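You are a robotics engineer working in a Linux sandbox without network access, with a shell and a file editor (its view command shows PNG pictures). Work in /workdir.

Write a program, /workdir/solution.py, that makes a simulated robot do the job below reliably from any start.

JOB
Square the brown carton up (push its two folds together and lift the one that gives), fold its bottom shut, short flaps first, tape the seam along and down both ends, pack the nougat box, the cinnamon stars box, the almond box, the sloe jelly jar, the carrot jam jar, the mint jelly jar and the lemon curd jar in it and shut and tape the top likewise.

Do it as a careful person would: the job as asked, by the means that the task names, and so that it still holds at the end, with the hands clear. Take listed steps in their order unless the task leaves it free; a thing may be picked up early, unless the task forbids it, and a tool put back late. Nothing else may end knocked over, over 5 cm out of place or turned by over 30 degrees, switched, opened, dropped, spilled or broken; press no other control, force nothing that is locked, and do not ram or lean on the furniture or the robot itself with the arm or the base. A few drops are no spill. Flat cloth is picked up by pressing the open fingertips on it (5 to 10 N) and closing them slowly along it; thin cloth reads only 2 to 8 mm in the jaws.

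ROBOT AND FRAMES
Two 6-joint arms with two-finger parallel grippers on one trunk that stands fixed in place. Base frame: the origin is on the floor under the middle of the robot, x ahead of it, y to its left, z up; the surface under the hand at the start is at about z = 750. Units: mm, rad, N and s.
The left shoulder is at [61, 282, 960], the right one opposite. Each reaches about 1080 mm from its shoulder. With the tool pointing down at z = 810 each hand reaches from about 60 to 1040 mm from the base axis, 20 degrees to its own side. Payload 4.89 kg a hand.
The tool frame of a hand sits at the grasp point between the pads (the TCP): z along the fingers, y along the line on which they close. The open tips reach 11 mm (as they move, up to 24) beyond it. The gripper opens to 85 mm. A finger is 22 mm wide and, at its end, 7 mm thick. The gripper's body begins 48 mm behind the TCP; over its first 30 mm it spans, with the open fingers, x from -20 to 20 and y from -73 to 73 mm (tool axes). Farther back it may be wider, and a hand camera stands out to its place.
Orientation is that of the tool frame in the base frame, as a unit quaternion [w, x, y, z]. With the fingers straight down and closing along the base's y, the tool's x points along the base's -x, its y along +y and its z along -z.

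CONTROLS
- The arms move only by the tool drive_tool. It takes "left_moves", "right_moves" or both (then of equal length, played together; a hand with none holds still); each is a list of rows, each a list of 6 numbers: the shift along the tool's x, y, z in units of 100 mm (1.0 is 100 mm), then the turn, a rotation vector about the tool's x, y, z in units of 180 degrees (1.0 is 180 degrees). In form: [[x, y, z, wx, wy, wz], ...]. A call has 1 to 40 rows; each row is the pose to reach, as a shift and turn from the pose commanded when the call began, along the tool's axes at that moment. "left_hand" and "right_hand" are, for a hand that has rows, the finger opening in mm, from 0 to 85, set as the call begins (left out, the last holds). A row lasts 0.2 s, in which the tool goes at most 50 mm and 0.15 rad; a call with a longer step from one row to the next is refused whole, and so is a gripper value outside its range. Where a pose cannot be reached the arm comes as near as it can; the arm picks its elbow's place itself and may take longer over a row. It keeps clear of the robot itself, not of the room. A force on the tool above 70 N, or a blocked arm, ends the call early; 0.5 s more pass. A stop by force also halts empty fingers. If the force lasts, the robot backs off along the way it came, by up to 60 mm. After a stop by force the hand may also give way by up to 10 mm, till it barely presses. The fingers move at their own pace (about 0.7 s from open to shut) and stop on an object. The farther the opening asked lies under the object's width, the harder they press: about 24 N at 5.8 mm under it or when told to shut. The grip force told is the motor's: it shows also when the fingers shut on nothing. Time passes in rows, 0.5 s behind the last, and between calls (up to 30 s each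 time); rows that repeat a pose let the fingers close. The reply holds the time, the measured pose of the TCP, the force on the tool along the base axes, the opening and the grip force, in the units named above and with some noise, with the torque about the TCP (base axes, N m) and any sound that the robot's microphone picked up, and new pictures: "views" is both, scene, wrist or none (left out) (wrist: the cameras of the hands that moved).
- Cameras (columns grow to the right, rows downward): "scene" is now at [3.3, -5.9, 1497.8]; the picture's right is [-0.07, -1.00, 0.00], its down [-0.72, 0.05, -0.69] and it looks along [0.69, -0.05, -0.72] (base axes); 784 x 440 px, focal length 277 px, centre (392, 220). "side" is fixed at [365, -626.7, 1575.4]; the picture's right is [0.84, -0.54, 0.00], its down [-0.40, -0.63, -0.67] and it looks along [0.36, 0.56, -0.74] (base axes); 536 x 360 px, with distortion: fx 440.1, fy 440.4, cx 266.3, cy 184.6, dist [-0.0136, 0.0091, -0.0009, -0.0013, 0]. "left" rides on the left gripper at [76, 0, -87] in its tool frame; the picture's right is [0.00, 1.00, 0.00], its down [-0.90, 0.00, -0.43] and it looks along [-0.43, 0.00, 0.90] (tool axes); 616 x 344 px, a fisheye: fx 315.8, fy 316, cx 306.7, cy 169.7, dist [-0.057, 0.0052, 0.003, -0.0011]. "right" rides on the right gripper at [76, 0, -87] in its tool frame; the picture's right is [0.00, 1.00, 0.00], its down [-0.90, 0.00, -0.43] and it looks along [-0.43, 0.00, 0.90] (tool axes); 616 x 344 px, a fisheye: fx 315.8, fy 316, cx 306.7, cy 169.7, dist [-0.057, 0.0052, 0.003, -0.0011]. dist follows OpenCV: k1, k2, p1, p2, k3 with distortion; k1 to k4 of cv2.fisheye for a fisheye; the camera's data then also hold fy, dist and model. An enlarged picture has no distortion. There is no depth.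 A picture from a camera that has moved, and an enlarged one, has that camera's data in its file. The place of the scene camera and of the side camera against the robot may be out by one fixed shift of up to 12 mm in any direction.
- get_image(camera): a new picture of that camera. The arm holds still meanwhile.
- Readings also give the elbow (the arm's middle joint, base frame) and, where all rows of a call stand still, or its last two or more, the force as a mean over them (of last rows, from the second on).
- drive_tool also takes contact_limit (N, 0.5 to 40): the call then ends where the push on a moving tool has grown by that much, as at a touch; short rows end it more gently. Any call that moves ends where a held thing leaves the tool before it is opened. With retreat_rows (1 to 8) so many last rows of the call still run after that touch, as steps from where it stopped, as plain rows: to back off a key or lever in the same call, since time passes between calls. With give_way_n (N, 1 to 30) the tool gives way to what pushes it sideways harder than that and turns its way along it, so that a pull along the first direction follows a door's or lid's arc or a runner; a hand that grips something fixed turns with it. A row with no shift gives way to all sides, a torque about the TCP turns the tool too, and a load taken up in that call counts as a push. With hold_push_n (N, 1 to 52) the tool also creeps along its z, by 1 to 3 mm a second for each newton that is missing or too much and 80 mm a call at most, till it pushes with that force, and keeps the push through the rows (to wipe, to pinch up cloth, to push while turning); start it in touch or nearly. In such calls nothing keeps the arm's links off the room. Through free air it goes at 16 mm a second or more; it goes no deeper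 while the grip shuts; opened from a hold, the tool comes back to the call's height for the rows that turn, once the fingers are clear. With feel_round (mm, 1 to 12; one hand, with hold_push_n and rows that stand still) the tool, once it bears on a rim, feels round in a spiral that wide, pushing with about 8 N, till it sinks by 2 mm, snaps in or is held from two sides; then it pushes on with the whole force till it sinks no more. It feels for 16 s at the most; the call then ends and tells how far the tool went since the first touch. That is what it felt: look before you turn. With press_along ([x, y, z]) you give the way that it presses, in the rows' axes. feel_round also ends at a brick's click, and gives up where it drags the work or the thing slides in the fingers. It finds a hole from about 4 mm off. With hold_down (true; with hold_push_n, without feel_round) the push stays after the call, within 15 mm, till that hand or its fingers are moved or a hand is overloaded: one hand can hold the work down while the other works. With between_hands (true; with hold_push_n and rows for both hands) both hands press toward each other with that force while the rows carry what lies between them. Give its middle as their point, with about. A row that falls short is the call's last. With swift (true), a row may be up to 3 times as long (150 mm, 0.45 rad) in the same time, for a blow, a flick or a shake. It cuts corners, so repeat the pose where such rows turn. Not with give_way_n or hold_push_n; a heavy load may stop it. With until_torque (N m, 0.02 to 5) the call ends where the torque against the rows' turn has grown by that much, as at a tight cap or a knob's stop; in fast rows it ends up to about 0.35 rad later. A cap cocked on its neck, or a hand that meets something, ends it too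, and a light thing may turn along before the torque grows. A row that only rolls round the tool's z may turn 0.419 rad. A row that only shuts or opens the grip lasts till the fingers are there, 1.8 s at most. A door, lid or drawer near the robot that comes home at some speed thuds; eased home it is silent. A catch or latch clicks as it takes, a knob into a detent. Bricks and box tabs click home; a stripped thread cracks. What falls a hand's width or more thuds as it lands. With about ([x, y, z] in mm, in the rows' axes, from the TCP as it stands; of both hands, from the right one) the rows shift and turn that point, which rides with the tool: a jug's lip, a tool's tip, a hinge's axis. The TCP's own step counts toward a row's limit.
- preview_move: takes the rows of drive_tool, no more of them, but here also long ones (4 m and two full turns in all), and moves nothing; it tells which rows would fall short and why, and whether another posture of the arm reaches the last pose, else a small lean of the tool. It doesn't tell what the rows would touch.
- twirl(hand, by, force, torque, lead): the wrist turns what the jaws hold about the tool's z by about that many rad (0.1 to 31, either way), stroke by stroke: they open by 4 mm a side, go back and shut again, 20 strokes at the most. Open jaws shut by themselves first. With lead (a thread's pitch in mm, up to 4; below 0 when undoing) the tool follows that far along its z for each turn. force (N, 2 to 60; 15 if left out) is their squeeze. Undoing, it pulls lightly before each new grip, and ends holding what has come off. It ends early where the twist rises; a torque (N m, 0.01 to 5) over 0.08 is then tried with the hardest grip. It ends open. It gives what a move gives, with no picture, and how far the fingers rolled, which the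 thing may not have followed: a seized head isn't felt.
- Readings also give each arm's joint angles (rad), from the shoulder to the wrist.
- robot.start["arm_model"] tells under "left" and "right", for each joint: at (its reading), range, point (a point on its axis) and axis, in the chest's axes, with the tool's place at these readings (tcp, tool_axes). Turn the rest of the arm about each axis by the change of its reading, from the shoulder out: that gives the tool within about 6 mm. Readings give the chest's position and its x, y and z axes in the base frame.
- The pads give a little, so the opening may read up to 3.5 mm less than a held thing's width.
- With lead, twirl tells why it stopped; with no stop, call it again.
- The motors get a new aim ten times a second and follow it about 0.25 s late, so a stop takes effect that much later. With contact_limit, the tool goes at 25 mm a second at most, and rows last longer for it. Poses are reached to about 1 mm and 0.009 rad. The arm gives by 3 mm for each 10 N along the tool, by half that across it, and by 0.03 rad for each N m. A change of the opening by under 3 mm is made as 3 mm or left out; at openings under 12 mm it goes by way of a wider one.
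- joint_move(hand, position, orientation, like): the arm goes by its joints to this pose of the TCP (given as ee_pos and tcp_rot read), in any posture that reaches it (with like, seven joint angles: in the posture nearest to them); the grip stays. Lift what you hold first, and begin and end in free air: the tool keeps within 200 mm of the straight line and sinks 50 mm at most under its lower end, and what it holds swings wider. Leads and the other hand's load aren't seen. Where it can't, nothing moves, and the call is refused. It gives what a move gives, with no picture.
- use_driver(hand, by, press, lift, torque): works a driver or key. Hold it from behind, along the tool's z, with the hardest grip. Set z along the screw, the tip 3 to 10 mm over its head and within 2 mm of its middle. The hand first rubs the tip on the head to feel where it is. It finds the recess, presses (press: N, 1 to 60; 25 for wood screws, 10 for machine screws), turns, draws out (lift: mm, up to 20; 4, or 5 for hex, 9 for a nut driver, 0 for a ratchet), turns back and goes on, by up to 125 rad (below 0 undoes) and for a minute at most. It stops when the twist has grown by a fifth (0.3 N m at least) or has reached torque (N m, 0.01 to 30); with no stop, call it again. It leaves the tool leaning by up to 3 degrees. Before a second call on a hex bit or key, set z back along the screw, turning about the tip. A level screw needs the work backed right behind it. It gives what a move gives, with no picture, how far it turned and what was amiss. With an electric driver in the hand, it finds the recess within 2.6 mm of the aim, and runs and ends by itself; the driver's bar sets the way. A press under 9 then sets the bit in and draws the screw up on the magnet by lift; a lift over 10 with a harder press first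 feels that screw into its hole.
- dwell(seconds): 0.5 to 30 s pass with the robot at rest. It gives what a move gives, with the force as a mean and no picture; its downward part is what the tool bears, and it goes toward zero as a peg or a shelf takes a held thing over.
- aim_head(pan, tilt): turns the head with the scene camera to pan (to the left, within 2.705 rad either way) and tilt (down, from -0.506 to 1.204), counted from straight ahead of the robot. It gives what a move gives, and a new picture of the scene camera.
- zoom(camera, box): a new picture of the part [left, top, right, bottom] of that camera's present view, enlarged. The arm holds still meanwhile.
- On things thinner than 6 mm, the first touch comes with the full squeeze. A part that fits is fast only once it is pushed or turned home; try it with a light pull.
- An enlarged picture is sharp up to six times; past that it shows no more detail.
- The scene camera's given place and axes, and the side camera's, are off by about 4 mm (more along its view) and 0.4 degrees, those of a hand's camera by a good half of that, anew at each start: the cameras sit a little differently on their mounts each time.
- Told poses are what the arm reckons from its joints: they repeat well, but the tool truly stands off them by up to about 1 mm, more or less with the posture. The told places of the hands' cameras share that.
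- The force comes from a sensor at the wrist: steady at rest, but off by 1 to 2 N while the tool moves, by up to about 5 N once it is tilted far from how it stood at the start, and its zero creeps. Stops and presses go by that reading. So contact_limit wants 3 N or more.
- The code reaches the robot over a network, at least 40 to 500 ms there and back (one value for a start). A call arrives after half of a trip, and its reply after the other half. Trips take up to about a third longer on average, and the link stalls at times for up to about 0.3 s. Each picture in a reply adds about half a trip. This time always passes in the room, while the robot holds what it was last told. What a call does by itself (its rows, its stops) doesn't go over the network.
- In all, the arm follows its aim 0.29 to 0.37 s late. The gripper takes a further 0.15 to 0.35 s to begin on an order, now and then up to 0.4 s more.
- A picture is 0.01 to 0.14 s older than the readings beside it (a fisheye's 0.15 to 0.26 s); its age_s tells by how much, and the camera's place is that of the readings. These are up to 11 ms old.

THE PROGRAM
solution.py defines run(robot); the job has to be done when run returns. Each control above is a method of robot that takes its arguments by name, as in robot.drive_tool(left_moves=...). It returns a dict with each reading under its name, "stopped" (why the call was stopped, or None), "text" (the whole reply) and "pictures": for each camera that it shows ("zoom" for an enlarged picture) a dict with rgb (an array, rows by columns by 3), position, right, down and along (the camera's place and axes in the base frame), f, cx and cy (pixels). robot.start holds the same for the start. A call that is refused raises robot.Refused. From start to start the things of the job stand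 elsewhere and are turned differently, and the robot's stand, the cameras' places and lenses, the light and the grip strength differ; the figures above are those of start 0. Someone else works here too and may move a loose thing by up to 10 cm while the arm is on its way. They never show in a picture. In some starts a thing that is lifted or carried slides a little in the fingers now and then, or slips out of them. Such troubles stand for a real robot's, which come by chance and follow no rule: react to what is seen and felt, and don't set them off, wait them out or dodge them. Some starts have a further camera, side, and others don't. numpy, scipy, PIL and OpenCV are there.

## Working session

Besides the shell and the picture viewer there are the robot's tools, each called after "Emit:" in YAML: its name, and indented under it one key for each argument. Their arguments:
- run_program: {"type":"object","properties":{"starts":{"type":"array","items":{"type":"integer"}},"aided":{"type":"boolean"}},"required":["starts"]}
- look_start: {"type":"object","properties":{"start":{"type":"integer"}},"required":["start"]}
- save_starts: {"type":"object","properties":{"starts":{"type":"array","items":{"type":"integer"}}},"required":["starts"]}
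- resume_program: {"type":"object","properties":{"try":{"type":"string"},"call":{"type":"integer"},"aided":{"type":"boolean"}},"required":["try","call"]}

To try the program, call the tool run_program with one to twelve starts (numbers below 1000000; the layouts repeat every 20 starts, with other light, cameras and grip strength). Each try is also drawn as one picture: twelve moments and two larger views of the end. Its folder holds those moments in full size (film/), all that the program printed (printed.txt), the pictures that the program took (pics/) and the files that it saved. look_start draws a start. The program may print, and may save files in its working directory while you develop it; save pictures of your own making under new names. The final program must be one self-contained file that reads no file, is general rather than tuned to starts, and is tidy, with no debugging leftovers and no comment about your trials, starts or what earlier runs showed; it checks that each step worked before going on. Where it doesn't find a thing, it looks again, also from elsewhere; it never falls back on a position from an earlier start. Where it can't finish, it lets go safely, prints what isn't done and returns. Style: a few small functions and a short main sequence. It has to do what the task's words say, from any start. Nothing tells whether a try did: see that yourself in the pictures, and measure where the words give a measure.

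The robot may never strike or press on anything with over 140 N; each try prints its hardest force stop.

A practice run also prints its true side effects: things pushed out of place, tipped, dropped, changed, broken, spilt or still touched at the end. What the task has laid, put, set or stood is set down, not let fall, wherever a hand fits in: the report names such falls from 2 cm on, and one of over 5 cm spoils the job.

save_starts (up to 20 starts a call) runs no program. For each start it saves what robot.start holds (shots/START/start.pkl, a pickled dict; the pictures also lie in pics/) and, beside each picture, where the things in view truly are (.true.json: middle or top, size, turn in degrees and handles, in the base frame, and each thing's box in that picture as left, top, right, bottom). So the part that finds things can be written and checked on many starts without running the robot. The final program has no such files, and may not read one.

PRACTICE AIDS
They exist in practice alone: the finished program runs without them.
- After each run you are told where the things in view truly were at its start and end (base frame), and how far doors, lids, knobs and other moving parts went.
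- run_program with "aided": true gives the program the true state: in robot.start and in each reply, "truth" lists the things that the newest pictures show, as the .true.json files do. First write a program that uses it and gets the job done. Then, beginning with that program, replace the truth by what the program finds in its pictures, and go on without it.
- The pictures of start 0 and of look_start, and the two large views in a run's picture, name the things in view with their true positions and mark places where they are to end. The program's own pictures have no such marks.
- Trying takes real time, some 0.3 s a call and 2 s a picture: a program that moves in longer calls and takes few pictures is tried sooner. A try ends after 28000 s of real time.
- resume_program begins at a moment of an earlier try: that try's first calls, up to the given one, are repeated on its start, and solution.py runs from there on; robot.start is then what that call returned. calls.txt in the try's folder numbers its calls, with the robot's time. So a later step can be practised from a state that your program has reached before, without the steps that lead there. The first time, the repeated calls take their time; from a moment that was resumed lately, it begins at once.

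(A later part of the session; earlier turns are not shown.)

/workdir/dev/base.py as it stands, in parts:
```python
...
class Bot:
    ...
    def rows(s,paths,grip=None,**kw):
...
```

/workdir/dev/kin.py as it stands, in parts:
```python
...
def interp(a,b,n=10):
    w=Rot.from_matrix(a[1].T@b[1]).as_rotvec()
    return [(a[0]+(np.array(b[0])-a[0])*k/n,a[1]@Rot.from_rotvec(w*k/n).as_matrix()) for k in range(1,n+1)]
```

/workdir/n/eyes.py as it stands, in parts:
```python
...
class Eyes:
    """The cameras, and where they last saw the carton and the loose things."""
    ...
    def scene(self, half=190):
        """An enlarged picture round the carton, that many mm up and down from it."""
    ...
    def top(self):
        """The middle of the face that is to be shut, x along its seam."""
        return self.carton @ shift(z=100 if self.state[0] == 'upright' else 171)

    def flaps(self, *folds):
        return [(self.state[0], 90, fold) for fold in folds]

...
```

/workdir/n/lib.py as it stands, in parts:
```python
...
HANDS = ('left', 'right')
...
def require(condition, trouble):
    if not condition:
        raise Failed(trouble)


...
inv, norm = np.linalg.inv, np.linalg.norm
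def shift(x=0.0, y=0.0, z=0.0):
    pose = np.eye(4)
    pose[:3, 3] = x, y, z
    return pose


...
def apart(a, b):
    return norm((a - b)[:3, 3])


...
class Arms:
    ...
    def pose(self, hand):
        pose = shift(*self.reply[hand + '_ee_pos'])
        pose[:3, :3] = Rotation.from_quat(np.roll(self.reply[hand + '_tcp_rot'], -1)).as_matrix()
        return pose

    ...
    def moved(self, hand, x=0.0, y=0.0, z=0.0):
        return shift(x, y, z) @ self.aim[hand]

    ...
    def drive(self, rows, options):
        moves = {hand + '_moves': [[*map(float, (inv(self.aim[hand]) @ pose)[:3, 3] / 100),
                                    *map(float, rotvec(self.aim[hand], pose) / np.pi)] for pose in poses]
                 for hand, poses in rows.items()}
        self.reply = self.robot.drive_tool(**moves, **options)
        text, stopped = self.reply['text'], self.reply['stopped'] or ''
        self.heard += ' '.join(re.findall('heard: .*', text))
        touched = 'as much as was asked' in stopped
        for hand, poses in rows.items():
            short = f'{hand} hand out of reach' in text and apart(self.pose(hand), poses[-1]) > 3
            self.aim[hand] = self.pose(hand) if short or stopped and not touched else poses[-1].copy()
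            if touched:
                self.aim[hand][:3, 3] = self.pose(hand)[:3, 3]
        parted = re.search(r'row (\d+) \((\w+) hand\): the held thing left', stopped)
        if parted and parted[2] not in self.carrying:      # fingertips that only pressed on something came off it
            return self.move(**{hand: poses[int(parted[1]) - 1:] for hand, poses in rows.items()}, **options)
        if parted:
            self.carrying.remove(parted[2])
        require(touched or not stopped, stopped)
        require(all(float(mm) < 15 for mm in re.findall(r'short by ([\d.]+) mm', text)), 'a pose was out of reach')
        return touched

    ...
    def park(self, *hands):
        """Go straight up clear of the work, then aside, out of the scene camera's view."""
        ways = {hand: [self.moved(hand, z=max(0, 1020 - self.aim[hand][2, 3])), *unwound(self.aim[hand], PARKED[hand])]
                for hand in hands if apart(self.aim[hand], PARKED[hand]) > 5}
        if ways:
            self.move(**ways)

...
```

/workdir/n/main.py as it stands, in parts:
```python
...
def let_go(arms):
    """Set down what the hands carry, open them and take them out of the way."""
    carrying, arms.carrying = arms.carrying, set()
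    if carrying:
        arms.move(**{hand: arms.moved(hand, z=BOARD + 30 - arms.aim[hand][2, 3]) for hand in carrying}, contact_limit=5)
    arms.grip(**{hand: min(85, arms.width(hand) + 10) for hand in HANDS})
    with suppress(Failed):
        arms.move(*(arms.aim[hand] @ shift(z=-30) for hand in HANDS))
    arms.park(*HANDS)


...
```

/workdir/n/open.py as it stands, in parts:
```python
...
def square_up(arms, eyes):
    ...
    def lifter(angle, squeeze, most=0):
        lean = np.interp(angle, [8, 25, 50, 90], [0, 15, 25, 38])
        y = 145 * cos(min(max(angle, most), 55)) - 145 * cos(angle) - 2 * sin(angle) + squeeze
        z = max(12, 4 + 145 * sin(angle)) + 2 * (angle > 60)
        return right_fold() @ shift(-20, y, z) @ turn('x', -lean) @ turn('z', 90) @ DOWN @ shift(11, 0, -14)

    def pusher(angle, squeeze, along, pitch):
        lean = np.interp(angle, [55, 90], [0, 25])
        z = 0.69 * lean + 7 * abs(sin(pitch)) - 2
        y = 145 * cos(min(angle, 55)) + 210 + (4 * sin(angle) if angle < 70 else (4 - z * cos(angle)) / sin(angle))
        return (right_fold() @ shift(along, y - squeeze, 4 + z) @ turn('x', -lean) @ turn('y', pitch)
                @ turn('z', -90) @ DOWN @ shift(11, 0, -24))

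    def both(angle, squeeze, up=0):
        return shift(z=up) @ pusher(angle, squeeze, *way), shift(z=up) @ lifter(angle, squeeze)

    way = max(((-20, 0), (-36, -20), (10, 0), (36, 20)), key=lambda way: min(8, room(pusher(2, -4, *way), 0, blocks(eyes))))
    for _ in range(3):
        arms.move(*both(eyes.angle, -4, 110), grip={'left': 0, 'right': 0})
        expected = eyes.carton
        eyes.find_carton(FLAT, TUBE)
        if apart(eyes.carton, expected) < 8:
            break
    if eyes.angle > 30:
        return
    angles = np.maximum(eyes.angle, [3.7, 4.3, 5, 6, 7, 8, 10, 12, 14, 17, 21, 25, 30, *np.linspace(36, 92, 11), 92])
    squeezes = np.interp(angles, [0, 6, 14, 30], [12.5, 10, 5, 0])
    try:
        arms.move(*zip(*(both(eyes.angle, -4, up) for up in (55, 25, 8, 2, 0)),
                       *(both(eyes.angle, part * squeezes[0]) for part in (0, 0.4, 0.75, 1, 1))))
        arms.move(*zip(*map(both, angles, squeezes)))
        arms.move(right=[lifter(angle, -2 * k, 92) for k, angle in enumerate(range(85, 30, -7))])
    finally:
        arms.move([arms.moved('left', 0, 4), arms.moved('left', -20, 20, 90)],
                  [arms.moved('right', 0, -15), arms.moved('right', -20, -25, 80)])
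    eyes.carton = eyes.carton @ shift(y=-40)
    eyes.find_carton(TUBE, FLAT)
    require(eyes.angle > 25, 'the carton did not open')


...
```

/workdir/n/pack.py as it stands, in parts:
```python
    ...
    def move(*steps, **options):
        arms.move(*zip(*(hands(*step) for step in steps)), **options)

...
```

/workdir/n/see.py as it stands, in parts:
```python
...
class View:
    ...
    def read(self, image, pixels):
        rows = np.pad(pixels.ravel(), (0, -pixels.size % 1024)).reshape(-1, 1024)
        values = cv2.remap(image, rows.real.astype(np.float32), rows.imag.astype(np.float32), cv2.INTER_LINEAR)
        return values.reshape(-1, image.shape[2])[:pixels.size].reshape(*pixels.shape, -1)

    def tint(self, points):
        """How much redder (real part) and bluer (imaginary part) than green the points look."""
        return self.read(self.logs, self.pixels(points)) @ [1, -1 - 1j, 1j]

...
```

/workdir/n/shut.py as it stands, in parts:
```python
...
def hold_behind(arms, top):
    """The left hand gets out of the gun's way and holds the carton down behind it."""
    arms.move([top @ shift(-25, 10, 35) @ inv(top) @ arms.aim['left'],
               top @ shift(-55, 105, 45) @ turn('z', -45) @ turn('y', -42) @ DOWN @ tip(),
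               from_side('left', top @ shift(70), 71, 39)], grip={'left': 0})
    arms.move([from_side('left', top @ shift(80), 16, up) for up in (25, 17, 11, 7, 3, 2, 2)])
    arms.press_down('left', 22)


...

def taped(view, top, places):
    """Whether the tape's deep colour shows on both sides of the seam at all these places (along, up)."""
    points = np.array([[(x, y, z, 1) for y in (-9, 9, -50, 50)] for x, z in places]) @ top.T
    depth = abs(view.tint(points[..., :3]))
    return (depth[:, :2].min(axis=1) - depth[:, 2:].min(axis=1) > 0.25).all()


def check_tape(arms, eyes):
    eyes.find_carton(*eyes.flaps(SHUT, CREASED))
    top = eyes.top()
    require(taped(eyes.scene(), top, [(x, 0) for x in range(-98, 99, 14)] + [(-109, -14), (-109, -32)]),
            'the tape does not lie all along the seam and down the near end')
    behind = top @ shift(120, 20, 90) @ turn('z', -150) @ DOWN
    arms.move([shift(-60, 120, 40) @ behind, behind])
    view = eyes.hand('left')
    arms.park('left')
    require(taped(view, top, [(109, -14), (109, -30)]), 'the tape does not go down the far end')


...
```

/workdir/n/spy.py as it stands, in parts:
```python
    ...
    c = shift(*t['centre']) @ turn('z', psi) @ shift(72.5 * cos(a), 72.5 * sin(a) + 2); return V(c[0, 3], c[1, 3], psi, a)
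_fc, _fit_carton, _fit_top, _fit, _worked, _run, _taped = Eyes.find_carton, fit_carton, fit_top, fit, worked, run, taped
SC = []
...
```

```bash
cd /workdir; cp -r n old3; python3 - <<'E'
import re
def sub(f,a,b):
    s=open('n/'+f).read(); assert s.count(a)==1,(f,a); open('n/'+f,'w').write(s.replace(a,b))
sub('lib.py','''        touched = 'as much as was asked' in stopped
        for hand, poses in rows.items():
            short = f'{hand} hand out of reach' in text and apart(self.pose(hand), poses[-1]) > 3
            self.aim[hand] = self.pose(hand) if short or stopped and not touched else poses[-1].copy()
            if touched:
                self.aim[hand][:3, 3] = self.pose(hand)[:3, 3]
''','''        touched = 'as much as was asked' in stopped
        short = 'out of reach' in text and max(apart(self.pose(hand), poses[-1]) for hand, poses in rows.items())
        for hand, poses in rows.items():
            self.aim[hand] = poses[-1].copy()
            if touched:
                self.aim[hand][:3, 3] = self.pose(hand)[:3, 3]
        if short > 3 or stopped and not touched:
            self.aim = {hand: self.pose(hand) for hand in HANDS}
''')
sub('lib.py','''        require(all(float(mm) < 15 for mm in re.findall(r'short by ([\\d.]+) mm', text)), 'a pose was out of reach')
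''','''        require(touched or short < 15, 'a pose was out of reach')
''')
sub('shut.py','''    arms.move([top @ shift(-25, 10, 35) @ inv(top) @ arms.aim['left'],
               top @ shift(-55''','''    arms.move(top @ shift(-25, 10, 35) @ inv(top) @ arms.aim['left'], grip={'left': 62})
    arms.move([top @ shift(-55''')
sub('shut.py','''def taped(view, top, places):
    """Whether the tape's deep colour shows on both sides of the seam at all these places (along, up)."""
    points = np.array([[(x, y, z, 1) for y in (-9, 9, -50, 50)] for x, z in places]) @ top.T
    depth = abs(view.tint(points[..., :3]))
    return (depth[:, :2].min(axis=1) - depth[:, 2:].min(axis=1) > 0.25).all()
''','''def tape_colour(view, top, places):
    """How much deeper than the bare card's the colour is on both sides of the seam, at these places (along, up)."""
    points = np.array([[(x, y, z, 1) for y in (-9, 9, -50, 50)] for x, z in places]) @ top.T
    depth = abs(view.tint(points[..., :3]))
    return depth[:, :2] - depth[:, 2:].min(axis=1, keepdims=True)
''')
sub('shut.py','''    require(taped(eyes.scene(), top, [(x, 0) for x in range(-98, 99, 14)] + [(-109, -14), (-109, -32)]),
''','''    require(tape_colour(eyes.scene(), top, [(x, 0) for x in range(-98, 99, 14)] + [(-109, -14), (-109, -32)]).min() > 0.25,
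''')
sub('shut.py','''    require(taped(view, top, [(109, -14), (109, -30)]), 'the tape does not go down the far end')
''','''    require(tape_colour(view, top, [(109, -down) for down in range(14, 39, 4)]).mean() > 0.06,
            'the tape does not go down the far end')
''')
sub('open.py','''        arms.move(right=[lifter(angle, -2 * k, 92) for k, angle in enumerate(range(85, 30, -7))])
''','''        arms.move(*zip(*map(ease_back, range(85, 30, -7))))
''')
sub('open.py','''    way = max(((-20, 0)''','''    def ease_back(angle):
        """As the walls spring back, the tube may slide to the left, where both hands reach its flaps."""
        slide = shift(y=np.interp(angle, [50, 85], [np.clip(80 - eyes.carton[1, 3], 0, 58), 0]))
        return slide @ pusher(max(angle, 55), 0, *way), slide @ lifter(angle, (angle - 85) / 3.5, 92)

    way = max(((-20, 0)''')
sub('open.py','''    eyes.carton = eyes.carton @ shift(y=-40)
''','''    eyes.carton = eyes.carton @ shift(y=-20)
''')
sub('main.py','''    with suppress(Failed):
        arms.move(*(arms.aim[hand] @ shift(z=-30) for hand in HANDS))
    arms.park(*HANDS)
''','''    for hand in HANDS:
        try:
            arms.move(**{hand: arms.aim[hand] @ shift(z=-30)})
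        except Failed:
            arms.move(**{hand: arms.moved(hand, 20, 0, 30)})
    arms.park(*HANDS)
''')
sub('spy.py',', _taped = Eyes.find_carton, fit_carton, fit_top, fit, worked, run, taped',', _taped = Eyes.find_carton, fit_carton, fit_top, fit, worked, run, tape_colour')
s=open('n/spy.py').read()
s=re.sub(r"def taped\(view, top, places\):.*?return r\n", '''def tape_colour(view, top, places):
    r = _taped(view, top, places); print('   taped min %.2f mean %.2f:' % (r.min(), r.mean()), ' '.join('%.0f' % (100 * v) for v in r.min(axis=1))); return r
''', s, count=1, flags=re.S); open('n/spy.py','w').write(s)
E
./mk.sh lib.py see.py eyes.py open.py shut.py pack.py main.py; cat fake2.py | head -80; time python3 fake2.py 5 11 16 2>&1 | tail -30
```

```text
"kinematic dry run of the whole job with perfect eyes"
import sys,runpy
G=runpy.run_path('/workdir/fake.py'); globals().update({k:v for k,v in G.items() if not k.startswith('__')})
def go(n):
    F=Fake(n); M={}
    src=open('/workdir/solution.py').read().replace("if abs(missing) < 5:","if 1:").replace("gap -= 0.22 * missing","gap = -4")
    exec(src,M); shift,turn=M['shift'],M['turn']
    M['require']=lambda *a:None; M['taped']=M['gun_sits_straight']=lambda *a:True; M['Arms'].press_down=lambda *a:None
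    def bear(arms,pose,normal,depth,give): arms.move(right=[pose(depth)]*2); return depth
    M['bear_on']=bear
    E=M['Eyes']; E.scene=lambda *a:None; E.confirm=lambda *a:True; E.hand=lambda *a:None
    def fc(s,*st): s.state=st[0]; s.angle=st[0][1]; return True
    E.find_carton=fc
    def survey(arms,eyes):
        arms.park('left','right'); eyes.carton=eyes.home=shift(*(V(655,64.5,762)+F.o))
        eyes.things={k:shift(*t['centre'][:2],826 if 'jar' in k else 822)@turn('z',t['yaw']) for k,t in F.T.items() if 'jar' in k or 'box' in k}
        eyes.things['tape gun']=shift(*(V(696,-193,815)+F.o))@turn('z',3)
    M['survey']=survey; M['refit_top']=lambda view,name,pose,*a:pose; M['camera_error']=lambda *a:0
    F.start['text']=''; F.start['stopped']=None
    arms=M['Arms'](F); eyes=E(arms); import io,contextlib
    for name,step in M['STEPS']:
        if name=='find the things': step=survey
        if name.startswith('pack'): F.obs.pop(name[9:])
        if name.startswith('tape'): roll=F.obs.pop('roll')
        if name=='open the top': c=eyes.carton[:3,3]
        b=io.StringIO(); n0=F.n
        with contextlib.redirect_stdout(b): step(arms,eyes)
        if name.startswith('tape'): F.obs['roll']=roll
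        for l in b.getvalue().splitlines(): print(n,name,'@%d'%n0,l.replace('  !! ','').replace('array','')[:170])
    print(n,'time %.0f'%F.t,'calls',F.n)
for n in sys.argv[1:]: go(int(n))
5 square the carton up @4 near call 6 {'r-roll': (-4, 5), 'r-board': (8, 10)}
5 square the carton up @4 near call 7 {'r-roll': (8, 10), 'l-carrot jam jar': (3, 23)}
5 stand it bottom up @9 near call 10 {'r-board': (6, 21)}
5 stand it bottom up @9 near call 11 {'r-board': (6, 0)}
Traceback (most recent call last):
  File "/workdir/fake2.py", line 31, in <module>
    for n in sys.argv[1:]: go(int(n))
                           ~~^^^^^^^^
  File "/workdir/fake2.py", line 27, in go
    with contextlib.redirect_stdout(b): step(arms,eyes)
                                        ~~~~^^^^^^^^^^^
  File "<string>", line 787, in tape_shut
  File "<string>", line 761, in check_tape
  File "<string>", line 754, in tape_colour
AttributeError: 'NoneType' object has no attribute 'tint'
real	0m2.817s
user	0m2.678s
sys	0m0.171s
```

```bash
cd /workdir; grep -n -B3 -A6 "held thing left" runs/035_*/log.txt runs/036_*/log.txt runs/034_*/log.txt 2>/dev/null | grep -E "held thing|~" | cut -c1-200 | head -50
```

```text
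runs/035_start40/log.txt:49:  #38 t61 R18 [604.7 -251.7 1014.8] F[0.8 -0.6 0.6] w60.5 g0.1 ['heard: thud', 'stopped in row 9 (right hand): the held thing left the tool; the commanded pose is now the m
runs/035_start40/log.txt:50:Trouble: stopped in row 9 (right hand): the held thing left the tool; the commanded pose is now the measured one
runs/035_start40/log.txt:58:  #52 t76 R18 [598.0 -307.9 1013.8] F[0.3 -0.8 0.8] w60.5 g0.0 ['heard: thud', 'stopped in row 7 (right hand): the held thing left the tool; the commanded pose is now the m
runs/035_start40/log.txt:59:Trouble: stopped in row 7 (right hand): the held thing left the tool; the commanded pose is now the measured one
runs/035_start43/log.txt:61:  #52 t105 R3 [652.4 -330.6 824.4] F[-2.0 0.3 0.6] w68.9 g1.2 ['stopped in row 3 (right hand): the held thing left the tool; the commanded pose is now the measured one']
runs/035_start49/log.txt-74-   #68 ~ almond box [749.0, -389.0, 792.0] -> [753.0, -359.0, 790.0] yaw 70.0 tilt 0
runs/035_start49/log.txt-76-   #69 ~ almond box [753.0, -359.0, 790.0] -> [745.0, -381.0, 791.0] yaw 70.0 tilt 0
runs/035_start49/log.txt:77:  #72 t114 R17 [748.4 -388.3 872.3] F[0.0 0.6 -0.5] w59.3 g0.5 ['stopped in row 3 (right hand): the held thing left the tool; the commanded pose is now the measured one']
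runs/035_start49/log.txt:78:Trouble: stopped in row 3 (right hand): the held thing left the tool; the commanded pose is now the measured one
runs/035_start49/log.txt:139:  #155 t238 L15 [760.4 278.5 1000.5] F[1.1 0.3 -0.9] w12.0 g1.9 ['stopped in row 6 (left hand): the held thing left the tool; the commanded pose is now the measured one']
runs/035_start49/log.txt-140-   #155 ~ lemon curd jar [785.0, 277.0, 794.0] -> [846.0, 278.0, 775.0] yaw -90.0 tilt 90
runs/035_start49/log.txt:141:Trouble: stopped in row 6 (left hand): the held thing left the tool; the commanded pose is now the measured one
runs/035_start52/log.txt:74:  #64 t109 R3 [576.4 -413.1 823.9] F[0.1 -2.1 1.0] w63.6 g0.0 ['stopped in row 3 (right hand): the held thing left the tool; the commanded pose is now the measured one']
runs/035_start52/log.txt-77-   #68 ~ cinnamon stars box [578.0, -415.0, 792.0] -> [606.0, -33.0, 889.0] yaw 0.0 tilt 0
runs/035_start52/log.txt-79-   #71 ~ cinnamon stars box [606.0, -33.0, 889.0] -> [578.0, -415.0, 812.0] yaw 64.0 tilt 0
runs/035_start53/log.txt:89:  #90 t150 L16 [677.7 386.6 1007.9] F[-0.6 -1.8 -1.2] w46.7 g0.1 ['stopped in row 6 (left hand): the held thing left the tool; the commanded pose is now the measured one']
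runs/035_start53/log.txt-90-   #90 ~ sloe jelly jar [677.0, 387.0, 794.0] -> [683.0, 378.0, 794.0] yaw 111.0 tilt 0
runs/035_start53/log.txt:91:Trouble: stopped in row 6 (left hand): the held thing left the tool; the commanded pose is now the measured one
runs/035_start55/log.txt:56:  #43 t84 R3 [556.7 -321.2 824.1] F[-0.3 0.1 0.2] w63.9 g0.0 ['stopped in row 3 (right hand): the held thing left the tool; the commanded pose is now the measured one']
runs/035_start55/log.txt-59-   #47 ~ nougat box [558.0, -320.0, 792.0] -> [556.0, 110.0, 890.0] yaw 0.0 tilt 0
runs/035_start55/log.txt-61-   #50 ~ nougat box [556.0, 110.0, 890.0] -> [557.0, -321.0, 812.0] yaw 21.0 tilt 0
runs/036_start41/log.txt-112-   #83 ~ red tape gun [489.0, 6.0, 1022.0] -> [462.0, 8.0, 1033.0] yaw -13.0 tilt 86
runs/036_start41/log.txt:114:  #85 t180 L8 [733.2 64.7 1001.2] F[-0.5 -2.4 -1.5] w0.0 g33.2 R8 [424.4 -76.8 1100.1] F[1.8 -3.7 -5.3] w22.1 g41.0 ['stops so far: 1, the hardest at 78 N', 'stopped in ro
runs/036_start41/log.txt-115-   #85 ~ red tape gun [462.0, 8.0, 1033.0] -> [470.0, -83.0, 1068.0] yaw -13.0 tilt 86
runs/036_start41/log.txt-117-   #86 ~ red tape gun [470.0, -83.0, 1068.0] -> [583.0, -162.0, 1134.0] yaw -12.0 tilt 86
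runs/036_start41/log.txt-119-   #87 ~ red tape gun [583.0, -162.0, 1134.0] -> [709.0, -254.0, 794.0] yaw 3.0 tilt 4
runs/036_start41/log.txt-370-   #280 ~ red tape gun [494.0, 3.0, 950.0] -> [467.0, 3.0, 962.0] yaw -3.0 tilt 90
runs/036_start41/log.txt:372:  #282 t554 L8 [738.7 69.3 930.5] F[-0.1 -2.3 -1.2] w0.0 g29.8 R8 [429.2 -85.7 1028.2] F[2.2 -3.3 -4.7] w22.1 g40.5 ['stops so far: 1, the hardest at 78 N', 'stopped in ro
runs/036_start41/log.txt-373-   #282 ~ red tape gun [467.0, 3.0, 962.0] -> [476.0, -88.0, 996.0] yaw -3.0 tilt 90
runs/036_start41/log.txt-375-   #283 ~ red tape gun [476.0, -88.0, 996.0] -> [589.0, -168.0, 1060.0] yaw -3.0 tilt 90
runs/036_start41/log.txt-377-   #284 ~ red tape gun [589.0, -168.0, 1060.0] -> [711.0, -255.0, 791.0] yaw 3.0 tilt 0
runs/036_start49/log.txt-109-   #78 ~ red tape gun [399.0, 14.0, 1024.0] -> [371.0, 16.0, 1036.0] yaw -10.0 tilt 88
runs/036_start49/log.txt:111:  #80 t182 L8 [644.2 64.4 999.8] F[1.4 1.9 -1.6] w0.0 g23.0 R8 [332.8 -59.3 1096.7] F[0.5 2.5 -6.4] w22.4 g29.9 ['stops so far: 1, the hardest at 76 N', 'stopped in row 4 
runs/036_start49/log.txt-112-   #80 ~ red tape gun [371.0, 16.0, 1036.0] -> [379.0, -65.0, 1065.0] yaw -10.0 tilt 89
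runs/036_start49/log.txt-114-   #81 ~ red tape gun [379.0, -65.0, 1065.0] -> [492.0, -154.0, 1135.0] yaw -10.0 tilt 88
runs/036_start49/log.txt-116-   #82 ~ red tape gun [492.0, -154.0, 1135.0] -> [611.0, -258.0, 791.0] yaw 1.0 tilt 1
runs/036_start49/log.txt:177:  #135 t297 R3 [749.7 -387.5 816.9] F[0.1 1.0 0.9] w60.0 g3.7 ['stops so far: 1, the hardest at 76 N', 'stopped in row 3 (right hand): the held thing left the tool; the co
runs/036_start49/log.txt-181-   #138 ~ almond box [749.0, -389.0, 792.0] -> [559.0, 2.0, 890.0] yaw 0.0 tilt 0
runs/036_start49/log.txt-183-   #139 ~ almond box [559.0, 2.0, 890.0] -> [558.0, 3.0, 876.0] yaw 0.0 tilt 0
runs/036_start49/log.txt:254:  #197 t416 L16 [746.1 278.5 967.0] F[1.2 0.3 -1.0] w3.6 g1.3 ['stops so far: 1, the hardest at 76 N', 'stopped in row 5 (left hand): the held thing left the tool; the com
runs/036_start49/log.txt-255-   #197 ~ lemon curd jar [785.0, 277.0, 794.0] -> [781.0, 267.0, 794.0] yaw -153.0 tilt 0
runs/036_start49/log.txt:256:Trouble: stopped in row 5 (left hand): the held thing left the tool; the commanded pose is now the measured one
```

```bash
cd /workdir; sed -i "s/M\['taped'\]=M/M['tape_colour']=lambda *a:np.ones(1); M/" fake2.py; python3 fake2.py 5 11 16 17 2>&1 | grep -E "square|stand|time|Err"; ./mk.sh lib.py see.py eyes.py open.py shut.py pack.py main.py spy.py
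```

```text
5 square the carton up @4 near call 6 {'r-roll': (-4, 5), 'r-board': (8, 10)}
5 square the carton up @4 near call 7 {'r-roll': (8, 10), 'l-carrot jam jar': (3, 23)}
5 stand it bottom up @9 near call 10 {'r-board': (6, 21)}
5 stand it bottom up @9 near call 11 {'r-board': (6, 0)}
5 time 418 calls 154
11 square the carton up @4 near call 6 {'r-roll': (-4, 5)}
11 square the carton up @4 near call 7 {'r-roll': (8, 10), 'l-carrot jam jar': (6, 23)}
11 stand it bottom up @9 near call 10 {'r-board': (6, 21)}
11 stand it bottom up @9 near call 11 {'r-board': (6, 0)}
11 time 418 calls 154
16 square the carton up @4 near call 6 {'r-roll': (-4, 5)}
16 square the carton up @4 near call 7 {'r-roll': (8, 10)}
16 stand it bottom up @9 near call 10 {'r-board': (6, 21)}
16 stand it bottom up @9 near call 11 {'r-board': (6, 0)}
16 time 418 calls 154
17 square the carton up @4 near call 6 {'r-roll': (-4, 5)}
17 square the carton up @4 near call 7 {'r-roll': (8, 10)}
17 stand it bottom up @9 near call 10 {'r-board': (6, 21)}
17 stand it bottom up @9 near call 11 {'r-board': (6, 0)}
17 time 419 calls 154
```

Emit:
run_program:
  starts: [40,42,45,49,52,56,57,61,65,71,75,85]
  aided: true

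```text
start 40: the program ran to its end; ended at 106 s after 53 calls; force stops 2, the hardest at 90 N; side effects: none; picture: runs/039_start40/film.png
truly, at the start (base frame, mm): nougat box middle [594.0, -335.0, 792.0], turned 165.0 degrees; brown carton inside top [613.0, 137.0, 838.0], turned -90.0 degrees; cinnamon stars box middle [753.0, -330.0, 792.0], turned -90.0 degrees; almond box middle [819.0, -330.0, 792.0], turned -90.0 degrees; sloe jelly jar middle [831.0, 365.0, 794.0], turned 56.0 degrees; carrot jam jar middle [630.0, 303.0, 794.0], turned -90.0 degrees; mint jelly jar middle [750.0, 404.0, 794.0], turned 24.0 degrees; lemon curd jar middle [631.0, 372.0, 794.0], turned -166.0 degrees; red tape gun middle [658.0, -204.0, 791.0], turned 3.0 degrees; brown carton left bottom flap middle [574.0, 170.0, 770.0], turned to 0.2 degrees (shut 90.0, open 0.0); brown carton back bottom flap middle [570.0, -8.0, 773.0], turned to 0.2 degrees (shut 90.0, open 0.0); brown carton front bottom flap middle [570.0, 137.0, 764.0], turned to -0.1 degrees (shut 90.0, open 0.0); brown carton back wall middle [655.0, -8.0, 773.0], turned to 178.0 degrees (shut 90.0, open 0.0); brown carton left wall middle [655.0, 170.0, 770.0], turned to 2.0 degrees (shut 90.0, open 0.0)
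truly, at the end (base frame, mm): brown carton middle [678.0, 123.0, 764.0], turned -85.0 degrees; nougat box middle [621.0, -324.0, 792.0], turned 166.0 degrees; brown carton inside top [636.0, 119.0, 838.0], turned -85.0 degrees; cinnamon stars box middle [779.0, -317.0, 792.0], turned -89.0 degrees; almond box middle [845.0, -315.0, 792.0], turned -89.0 degrees; sloe jelly jar middle [845.0, 380.0, 794.0], turned 58.0 degrees; carrot jam jar middle [645.0, 314.0, 794.0], turned -89.0 degrees; mint jelly jar middle [763.0, 417.0, 794.0], turned 25.0 degrees; lemon curd jar middle [645.0, 383.0, 794.0], turned -165.0 degrees; red tape gun middle [677.0, -191.0, 791.0], turned 10.0 degrees; brown carton left bottom flap middle [594.0, 151.0, 787.0], turned to 0.9 degrees (shut 90.0, open 0.0); brown carton left wall middle [675.0, 158.0, 787.0], turned to 15.7 degrees (shut 90.0, open 0.0); brown carton right bottom flap middle [612.0, -59.0, 783.0], turned to -0.2 degrees (shut 90.0, open 0.0); brown carton front bottom flap middle [593.0, 115.0, 764.0], turned to 0.0 degrees (shut 90.0, open 0.0); brown carton back bottom flap middle [605.0, -24.0, 807.0], turned to 0.2 degrees (shut 90.0, open 0.0); brown carton left top flap middle [756.0, 165.0, 787.0], turned to 0.2 degrees (shut 90.0, open 0.0)
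truly, parts that move: brown carton left bottom flap turns from 90 (shut) to 0 (open) degrees: 0.2 at the start, 0.2 to 1 on the way, 0.9 at the end; brown carton back bottom flap turns from 90 (shut) to 0 (open) degrees: 0.2 at the start, 0.2 to 0.2 on the way, 0.2 at the end; brown carton front bottom flap turns from 90 (shut) to 0 (open) degrees: -0.1 at the start, -0.1 to 0 on the way, 0 at the end; brown carton back wall turns from 90 (shut) to 0 (open) degrees: 178 at the start, 155.4 to 178 on the way, 164.3 at the end; brown carton left wall turns from 90 (shut) to 0 (open) degrees: 2 at the start, 2 to 24.6 on the way, 15.7 at the end; brown carton back top flap turns from 90 (shut) to 0 (open) degrees: 0.2 at the start, 0.2 to 0.3 on the way, 0.3 at the end; brown carton right bottom flap turns from 90 (shut) to 0 (open) degrees: -0.2 at the start, -0.2 to -0.1 on the way, -0.2 at the end; brown carton right wall turns from 90 (shut) to 0 (open) degrees: 2 at the start, 2 to 2 on the way, 2 at the end

start 42: the program ran to its end; ended at 510 s after 229 calls; force stops 0; side effects: none; picture: runs/039_start42/film.png
truly, at the start (base frame, mm): brown carton middle [555.0, 187.0, 764.0], turned -90.0 degrees; nougat box middle [518.0, -278.0, 792.0], turned 93.0 degrees; brown carton inside top [513.0, 187.0, 838.0], turned -90.0 degrees; cinnamon stars box middle [722.0, -316.0, 792.0], turned 164.0 degrees; almond box middle [582.0, -311.0, 792.0], turned 52.0 degrees; sloe jelly jar middle [634.0, 432.0, 794.0], turned -26.0 degrees; carrot jam jar middle [461.0, 399.0, 794.0], turned 116.0 degrees; mint jelly jar middle [572.0, 333.0, 794.0], turned -60.0 degrees; lemon curd jar middle [726.0, 327.0, 794.0], turned 147.0 degrees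; red tape gun middle [559.0, -154.0, 791.0], turned 3.0 degrees; brown carton back wall middle [555.0, 42.0, 773.0], turned to 178.0 degrees (shut 90.0, open 0.0); brown carton back bottom flap middle [470.0, 43.0, 773.0], turned to 0.0 degrees (shut 90.0, open 0.0); brown carton back top flap middle [640.0, 42.0, 773.0], turned to 0.0 degrees (shut 90.0, open 0.0); parcel work board middle [565.0, 70.0, 756.0], turned -90.0 degrees; brown carton left top flap middle [636.0, 220.0, 770.0], turned to 0.0 degrees (shut 90.0, open 0.0); brown carton left wall middle [555.0, 220.0, 770.0], turned to 2.0 degrees (shut 90.0, open 0.0)
truly, at the end (base frame, mm): brown carton middle [528.0, 15.0, 812.0], turned 178.0 degrees; nougat box middle [531.0, 136.0, 795.0], turned -2.0 degrees; brown carton inside top [531.0, 89.0, 770.0], turned 178.0 degrees; cinnamon stars box middle [527.0, 45.0, 795.0], turned -2.0 degrees; almond box middle [528.0, 89.0, 795.0], turned -2.0 degrees; sloe jelly jar middle [596.0, 118.0, 801.0], turned -21.0 degrees; carrot jam jar middle [464.0, 122.0, 801.0], turned 108.0 degrees; mint jelly jar middle [463.0, 62.0, 801.0], turned -55.0 degrees; lemon curd jar middle [594.0, 56.0, 801.0], turned 139.0 degrees; brown carton back top flap middle [532.0, 126.0, 860.0], turned to 90.3 degrees (shut 90.0, open 0.0); brown carton back wall middle [534.0, 163.0, 812.0], turned to 90.1 degrees (shut 90.0, open 0.0); red tape gun middle [561.0, -152.0, 791.0], turned 3.0 degrees; brown carton right top flap middle [461.0, 92.0, 856.0], turned to 90.0 degrees (shut 90.0, open 0.0); brown carton left top flap middle [601.0, 86.0, 856.0], turned to 90.0 degrees (shut 90.0, open 0.0); brown carton front top flap middle [529.0, 52.0, 860.0], turned to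 90.3 degrees (shut 90.0, open 0.0); brown carton right wall middle [424.0, 94.0, 812.0], turned to 89.9 degrees (shut 90.0, open 0.0)
truly, parts that move: brown carton back wall turns from 90 (shut) to 0 (open) degrees: 178 at the start, 84.4 to 178 on the way, 90.1 at the end; brown carton back bottom flap turns from 90 (shut) to 0 (open) degrees: 0 at the start, -1.5 to 90.5 on the way, 90.1 at the end; brown carton back top flap turns from 90 (shut) to 0 (open) degrees: 0 at the start, -35.4 to 90.7 on the way, 90.3 at the end; brown carton left top flap turns from 90 (shut) to 0 (open) degrees: 0 at the start, 0 to 94.9 on the way, 90 at the end; brown carton left wall turns from 90 (shut) to 0 (open) degrees: 2 at the start, 2 to 95.6 on the way, 89.9 at the end; brown carton left bottom flap turns from 90 (shut) to 0 (open) degrees: 0 at the start, -1.2 to 98.1 on the way, 89.7 at the end; brown carton front bottom flap turns from 90 (shut) to 0 (open) degrees: -0 at the start, -1.4 to 90.3 on the way, 90 at the end; brown carton front top flap turns from 90 (shut) to 0 (open) degrees: -0 at the start, -35 to 90.3 on the way, 90.3 at the end

start 45: the program ran to its end; ended at 511 s after 237 calls; force stops 0; side effects: none; picture: runs/039_start45/film.png
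truly, at the start (base frame, mm): brown carton middle [555.0, 87.0, 764.0], turned -90.0 degrees; nougat box middle [522.0, -408.0, 792.0], turned -81.0 degrees; brown carton inside top [513.0, 87.0, 838.0], turned -90.0 degrees; cinnamon stars box middle [636.0, -403.0, 792.0], turned 94.0 degrees; almond box middle [719.0, -380.0, 792.0], turned -90.0 degrees; sloe jelly jar middle [686.0, 287.0, 794.0], turned 40.0 degrees; carrot jam jar middle [510.0, 288.0, 794.0], turned -151.0 degrees; mint jelly jar middle [600.0, 263.0, 794.0], turned 149.0 degrees; lemon curd jar middle [711.0, 150.0, 794.0], turned -177.0 degrees; red tape gun middle [558.0, -254.0, 791.0], turned 3.0 degrees; brown carton right wall middle [555.0, -90.0, 766.0], turned to 2.0 degrees (shut 90.0, open 0.0); brown carton left wall middle [555.0, 120.0, 770.0], turned to 2.0 degrees (shut 90.0, open 0.0); brown carton left top flap middle [636.0, 120.0, 770.0], turned to 0.0 degrees (shut 90.0, open 0.0); brown carton back wall middle [555.0, -58.0, 773.0], turned to 178.0 degrees (shut 90.0, open 0.0); brown carton right bottom flap middle [474.0, -90.0, 766.0], turned to -0.0 degrees (shut 90.0, open 0.0); brown carton back top flap middle [640.0, -58.0, 773.0], turned to 0.0 degrees (shut 90.0, open 0.0)
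truly, at the end (base frame, mm): brown carton middle [530.0, -81.0, 812.0], turned 177.0 degrees; nougat box middle [535.0, 36.0, 795.0], turned -2.0 degrees; brown carton inside top [533.0, -7.0, 770.0], turned 177.0 degrees; cinnamon stars box middle [530.0, -57.0, 795.0], turned 177.0 degrees; almond box middle [532.0, -7.0, 795.0], turned 178.0 degrees; sloe jelly jar middle [599.0, 21.0, 801.0], turned 44.0 degrees; carrot jam jar middle [468.0, 25.0, 801.0], turned -159.0 degrees; mint jelly jar middle [468.0, -32.0, 801.0], turned 157.0 degrees; lemon curd jar middle [598.0, -38.0, 801.0], turned -126.0 degrees; red tape gun middle [558.0, -265.0, 791.0], turned 4.0 degrees; brown carton front top flap middle [532.0, -44.0, 860.0], turned to 90.3 degrees (shut 90.0, open 0.0); brown carton left top flap middle [603.0, -10.0, 856.0], turned to 90.0 degrees (shut 90.0, open 0.0); brown carton right top flap middle [464.0, -3.0, 856.0], turned to 90.0 degrees (shut 90.0, open 0.0); brown carton back top flap middle [535.0, 31.0, 860.0], turned to 90.3 degrees (shut 90.0, open 0.0); brown carton back wall middle [537.0, 68.0, 812.0], turned to 90.1 degrees (shut 90.0, open 0.0)
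truly, parts that move: brown carton right wall turns from 90 (shut) to 0 (open) degrees: 2 at the start, 2 to 94.9 on the way, 89.9 at the end; brown carton left wall turns from 90 (shut) to 0 (open) degrees: 2 at the start, 2 to 94.9 on the way, 89.9 at the end; brown carton left top flap turns from 90 (shut) to 0 (open) degrees: 0 at the start, 0 to 95.9 on the way, 90 at the end; brown carton back wall turns from 90 (shut) to 0 (open) degrees: 178 at the start, 85.1 to 178 on the way, 90.1 at the end; brown carton right bottom flap turns from 90 (shut) to 0 (open) degrees: -0 at the start, -0 to 98 on the way, 89.7 at the end; brown carton back top flap turns from 90 (shut) to 0 (open) degrees: 0 at the start, -35.3 to 90.7 on the way, 90.3 at the end; brown carton left bottom flap turns from 90 (shut) to 0 (open) degrees: 0 at the start, -1.8 to 97.8 on the way, 89.7 at the end; brown carton right top flap turns from 90 (shut) to 0 (open) degrees: -0 at the start, -0 to 96.2 on the way, 90 at the end

start 49: the program ran to its end; ended at 611 s after 279 calls; force stops 0; side effects: none; picture: runs/039_start49/film.png
truly, at the start (base frame, mm): brown carton middle [605.0, 87.0, 764.0], turned -90.0 degrees; nougat box middle [675.0, -392.0, 792.0], turned -73.0 degrees; brown carton inside top [563.0, 87.0, 838.0], turned -90.0 degrees; cinnamon stars box middle [548.0, -418.0, 792.0], turned -140.0 degrees; almond box middle [749.0, -389.0, 792.0], turned 70.0 degrees; sloe jelly jar middle [686.0, 359.0, 794.0], turned -117.0 degrees; carrot jam jar middle [699.0, 256.0, 794.0], turned 58.0 degrees; mint jelly jar middle [546.0, 325.0, 794.0], turned -146.0 degrees; lemon curd jar middle [785.0, 277.0, 794.0], turned -148.0 degrees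; red tape gun middle [608.0, -254.0, 791.0], turned 3.0 degrees; brown carton back top flap middle [690.0, -58.0, 773.0], turned to 0.0 degrees (shut 90.0, open 0.0); brown carton back wall middle [605.0, -58.0, 773.0], turned to 178.0 degrees (shut 90.0, open 0.0); parcel work board middle [615.0, -30.0, 756.0], turned -90.0 degrees; brown carton back bottom flap middle [520.0, -58.0, 773.0], turned to 0.0 degrees (shut 90.0, open 0.0); carton leaflet middle [905.0, -30.0, 883.0], turned -90.0 degrees; brown carton left top flap middle [686.0, 120.0, 770.0], turned to 0.0 degrees (shut 90.0, open 0.0)
truly, at the end (base frame, mm): brown carton middle [558.0, -78.0, 812.0], turned 178.0 degrees; nougat box middle [563.0, 44.0, 795.0], turned -2.0 degrees; brown carton inside top [561.0, -3.0, 770.0], turned 178.0 degrees; cinnamon stars box middle [561.0, -48.0, 795.0], turned 178.0 degrees; almond box middle [562.0, 1.0, 795.0], turned -2.0 degrees; sloe jelly jar middle [495.0, -28.0, 801.0], turned -82.0 degrees; carrot jam jar middle [627.0, 25.0, 801.0], turned 62.0 degrees; mint jelly jar middle [496.0, 31.0, 801.0], turned -154.0 degrees; lemon curd jar middle [624.0, -32.0, 801.0], turned -155.0 degrees; red tape gun middle [609.0, -251.0, 791.0], turned 3.0 degrees; brown carton front top flap middle [560.0, -41.0, 860.0], turned to 90.3 degrees (shut 90.0, open 0.0); brown carton back top flap middle [562.0, 34.0, 860.0], turned to 90.3 degrees (shut 90.0, open 0.0); brown carton right top flap middle [491.0, -1.0, 856.0], turned to 90.0 degrees (shut 90.0, open 0.0); brown carton left top flap middle [631.0, -6.0, 856.0], turned to 90.0 degrees (shut 90.0, open 0.0); brown carton back wall middle [564.0, 71.0, 812.0], turned to 90.1 degrees (shut 90.0,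 open 0.0)
truly, parts that move: brown carton back top flap turns from 90 (shut) to 0 (open) degrees: 0 at the start, -36.6 to 90.8 on the way, 90.3 at the end; brown carton back wall turns from 90 (shut) to 0 (open) degrees: 178 at the start, 85 to 178 on the way, 90.1 at the end; brown carton back bottom flap turns from 90 (shut) to 0 (open) degrees: 0 at the start, -1.5 to 90.6 on the way, 90 at the end; brown carton left top flap turns from 90 (shut) to 0 (open) degrees: 0 at the start, 0 to 97.2 on the way, 90 at the end; brown carton left bottom flap turns from 90 (shut) to 0 (open) degrees: 0 at the start, -1.6 to 99.4 on the way, 89.7 at the end; brown carton left wall turns from 90 (shut) to 0 (open) degrees: 2 at the start, 2 to 95 on the way, 89.9 at the end; brown carton right bottom flap turns from 90 (shut) to 0 (open) degrees: -0 at the start, -0 to 100 on the way, 89.9 at the end; brown carton right wall turns from 90 (shut) to 0 (open) degrees: 2 at the start, 2 to 92.5 on the way, 89.9 at the end

start 52: the program ran to its end; ended at 544 s after 234 calls; force stops 0; side effects: none; picture: runs/039_start52/film.png
truly, at the start (base frame, mm): brown carton middle [605.0, 87.0, 764.0], turned -90.0 degrees; nougat box middle [667.0, -418.0, 792.0], turned -101.0 degrees; brown carton inside top [563.0, 87.0, 838.0], turned -90.0 degrees; cinnamon stars box middle [578.0, -415.0, 792.0], turned 64.0 degrees; almond box middle [769.0, -380.0, 792.0], turned -90.0 degrees; sloe jelly jar middle [665.0, 346.0, 794.0], turned 12.0 degrees; carrot jam jar middle [672.0, 239.0, 794.0], turned -57.0 degrees; mint jelly jar middle [482.0, 247.0, 794.0], turned 152.0 degrees; lemon curd jar middle [562.0, 309.0, 794.0], turned 63.0 degrees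; red tape gun middle [608.0, -254.0, 791.0], turned 3.0 degrees; brown carton right bottom flap middle [524.0, -90.0, 766.0], turned to -0.0 degrees (shut 90.0, open 0.0); brown carton back wall middle [605.0, -58.0, 773.0], turned to 178.0 degrees (shut 90.0, open 0.0); brown carton back bottom flap middle [520.0, -58.0, 773.0], turned to 0.0 degrees (shut 90.0, open 0.0); brown carton left bottom flap middle [524.0, 120.0, 770.0], turned to 0.0 degrees (shut 90.0, open 0.0); brown carton back top flap middle [690.0, -58.0, 773.0], turned to 0.0 degrees (shut 90.0, open 0.0); brown carton left wall middle [605.0, 120.0, 770.0], turned to 2.0 degrees (shut 90.0, open 0.0)
truly, at the end (base frame, mm): brown carton middle [556.0, -77.0, 812.0], turned 178.0 degrees; nougat box middle [559.0, 44.0, 795.0], turned 178.0 degrees; brown carton inside top [558.0, -3.0, 770.0], turned 178.0 degrees; cinnamon stars box middle [556.0, -51.0, 795.0], turned -1.0 degrees; almond box middle [557.0, -3.0, 795.0], turned 178.0 degrees; sloe jelly jar middle [623.0, 25.0, 801.0], turned 17.0 degrees; carrot jam jar middle [624.0, -33.0, 801.0], turned -64.0 degrees; mint jelly jar middle [492.0, 31.0, 801.0], turned 143.0 degrees; lemon curd jar middle [492.0, -29.0, 801.0], turned 63.0 degrees; red tape gun middle [610.0, -250.0, 791.0], turned 2.0 degrees; brown carton front top flap middle [557.0, -40.0, 860.0], turned to 90.3 degrees (shut 90.0, open 0.0); brown carton back top flap middle [559.0, 35.0, 860.0], turned to 90.3 degrees (shut 90.0, open 0.0); brown carton right top flap middle [488.0, -1.0, 856.0], turned to 90.0 degrees (shut 90.0, open 0.0); brown carton left top flap middle [628.0, -5.0, 856.0], turned to 90.0 degrees (shut 90.0, open 0.0); brown carton back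 wall middle [561.0, 72.0, 812.0], turned to 90.1 degrees (shut 90.0, open 0.0)
truly, parts that move: brown carton right bottom flap turns from 90 (shut) to 0 (open) degrees: -0 at the start, -0 to 98.8 on the way, 89.9 at the end; brown carton back wall turns from 90 (shut) to 0 (open) degrees: 178 at the start, 84.7 to 178 on the way, 90.1 at the end; brown carton back bottom flap turns from 90 (shut) to 0 (open) degrees: 0 at the start, -1.5 to 90.5 on the way, 90 at the end; brown carton left bottom flap turns from 90 (shut) to 0 (open) degrees: 0 at the start, -1.4 to 98.4 on the way, 89.7 at the end; brown carton back top flap turns from 90 (shut) to 0 (open) degrees: 0 at the start, -35.4 to 90.7 on the way, 90.3 at the end; brown carton left wall turns from 90 (shut) to 0 (open) degrees: 2 at the start, 2 to 95.3 on the way, 89.9 at the end; brown carton right wall turns from 90 (shut) to 0 (open) degrees: 2 at the start, 2 to 92.5 on the way, 89.9 at the end; brown carton right top flap turns from 90 (shut) to 0 (open) degrees: -0 at the start, -0 to 96.9 on the way, 90 at the end

start 56: the program ran to its end; ended at 489 s after 226 calls; force stops 0; side effects: none; picture: runs/039_start56/film.png
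truly, at the start (base frame, mm): brown carton middle [555.0, 237.0, 764.0], turned -90.0 degrees; nougat box middle [493.0, -231.0, 792.0], turned -68.0 degrees; brown carton inside top [513.0, 237.0, 838.0], turned -90.0 degrees; cinnamon stars box middle [607.0, -253.0, 792.0], turned -159.0 degrees; almond box middle [719.0, -230.0, 792.0], turned -90.0 degrees; sloe jelly jar middle [704.0, 394.0, 794.0], turned 90.0 degrees; carrot jam jar middle [560.0, 486.0, 794.0], turned 89.0 degrees; mint jelly jar middle [446.0, 437.0, 794.0], turned -151.0 degrees; lemon curd jar middle [728.0, 495.0, 794.0], turned 41.0 degrees; red tape gun middle [559.0, -104.0, 791.0], turned 3.0 degrees; brown carton back wall middle [555.0, 93.0, 773.0], turned to 178.0 degrees (shut 90.0, open 0.0); brown carton back top flap middle [640.0, 93.0, 773.0], turned to 0.0 degrees (shut 90.0, open 0.0); brown carton back bottom flap middle [470.0, 93.0, 773.0], turned to 0.0 degrees (shut 90.0, open 0.0); parcel work board middle [565.0, 120.0, 756.0], turned -90.0 degrees; carton leaflet middle [855.0, 120.0, 883.0], turned -90.0 degrees; brown carton front top flap middle [640.0, 237.0, 764.0], turned to -0.0 degrees (shut 90.0, open 0.0)
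truly, at the end (base frame, mm): brown carton middle [529.0, 68.0, 812.0], turned 178.0 degrees; nougat box middle [532.0, 189.0, 795.0], turned -2.0 degrees; brown carton inside top [531.0, 142.0, 770.0], turned 178.0 degrees; cinnamon stars box middle [528.0, 98.0, 795.0], turned 178.0 degrees; almond box middle [530.0, 143.0, 795.0], turned -2.0 degrees; sloe jelly jar middle [597.0, 172.0, 801.0], turned 95.0 degrees; carrot jam jar middle [464.0, 116.0, 801.0], turned 93.0 degrees; mint jelly jar middle [466.0, 175.0, 801.0], turned -160.0 degrees; lemon curd jar middle [595.0, 113.0, 801.0], turned 33.0 degrees; brown carton back top flap middle [533.0, 179.0, 860.0], turned to 90.3 degrees (shut 90.0, open 0.0); brown carton back wall middle [534.0, 216.0, 812.0], turned to 90.1 degrees (shut 90.0, open 0.0); brown carton left top flap middle [601.0, 140.0, 856.0], turned to 90.0 degrees (shut 90.0, open 0.0); brown carton right top flap middle [461.0, 145.0, 856.0], turned to 90.0 degrees (shut 90.0, open 0.0); brown carton front top flap middle [530.0, 105.0, 860.0], turned to 90.3 degrees (shut 90.0, open 0.0); brown carton left wall middle [638.0, 138.0, 812.0], turned to 89.9 degrees (shut 90.0, open 0.0); brown carton right wall middle [425.0, 146.0, 812.0], turned to 89.9 degrees (shut 90.0, open 0.0)
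truly, parts that move: brown carton back wall turns from 90 (shut) to 0 (open) degrees: 178 at the start, 85.6 to 178 on the way, 90.1 at the end; brown carton back top flap turns from 90 (shut) to 0 (open) degrees: 0 at the start, -36.2 to 90.8 on the way, 90.3 at the end; brown carton back bottom flap turns from 90 (shut) to 0 (open) degrees: 0 at the start, -0.7 to 90.5 on the way, 90.1 at the end; brown carton front top flap turns from 90 (shut) to 0 (open) degrees: -0 at the start, -35 to 90.3 on the way, 90.3 at the end; brown carton left wall turns from 90 (shut) to 0 (open) degrees: 2 at the start, 2 to 94.4 on the way, 89.9 at the end; brown carton left bottom flap turns from 90 (shut) to 0 (open) degrees: 0 at the start, -1.8 to 97.1 on the way, 89.7 at the end; brown carton left top flap turns from 90 (shut) to 0 (open) degrees: 0 at the start, 0 to 96.6 on the way, 90 at the end; brown carton front bottom flap turns from 90 (shut) to 0 (open) degrees: -0 at the start, -1.3 to 90.3 on the way, 90 at the end

start 57: the program ran to its end; ended at 313 s after 128 calls; force stops 0; side effects: none; picture: runs/039_start57/film.png
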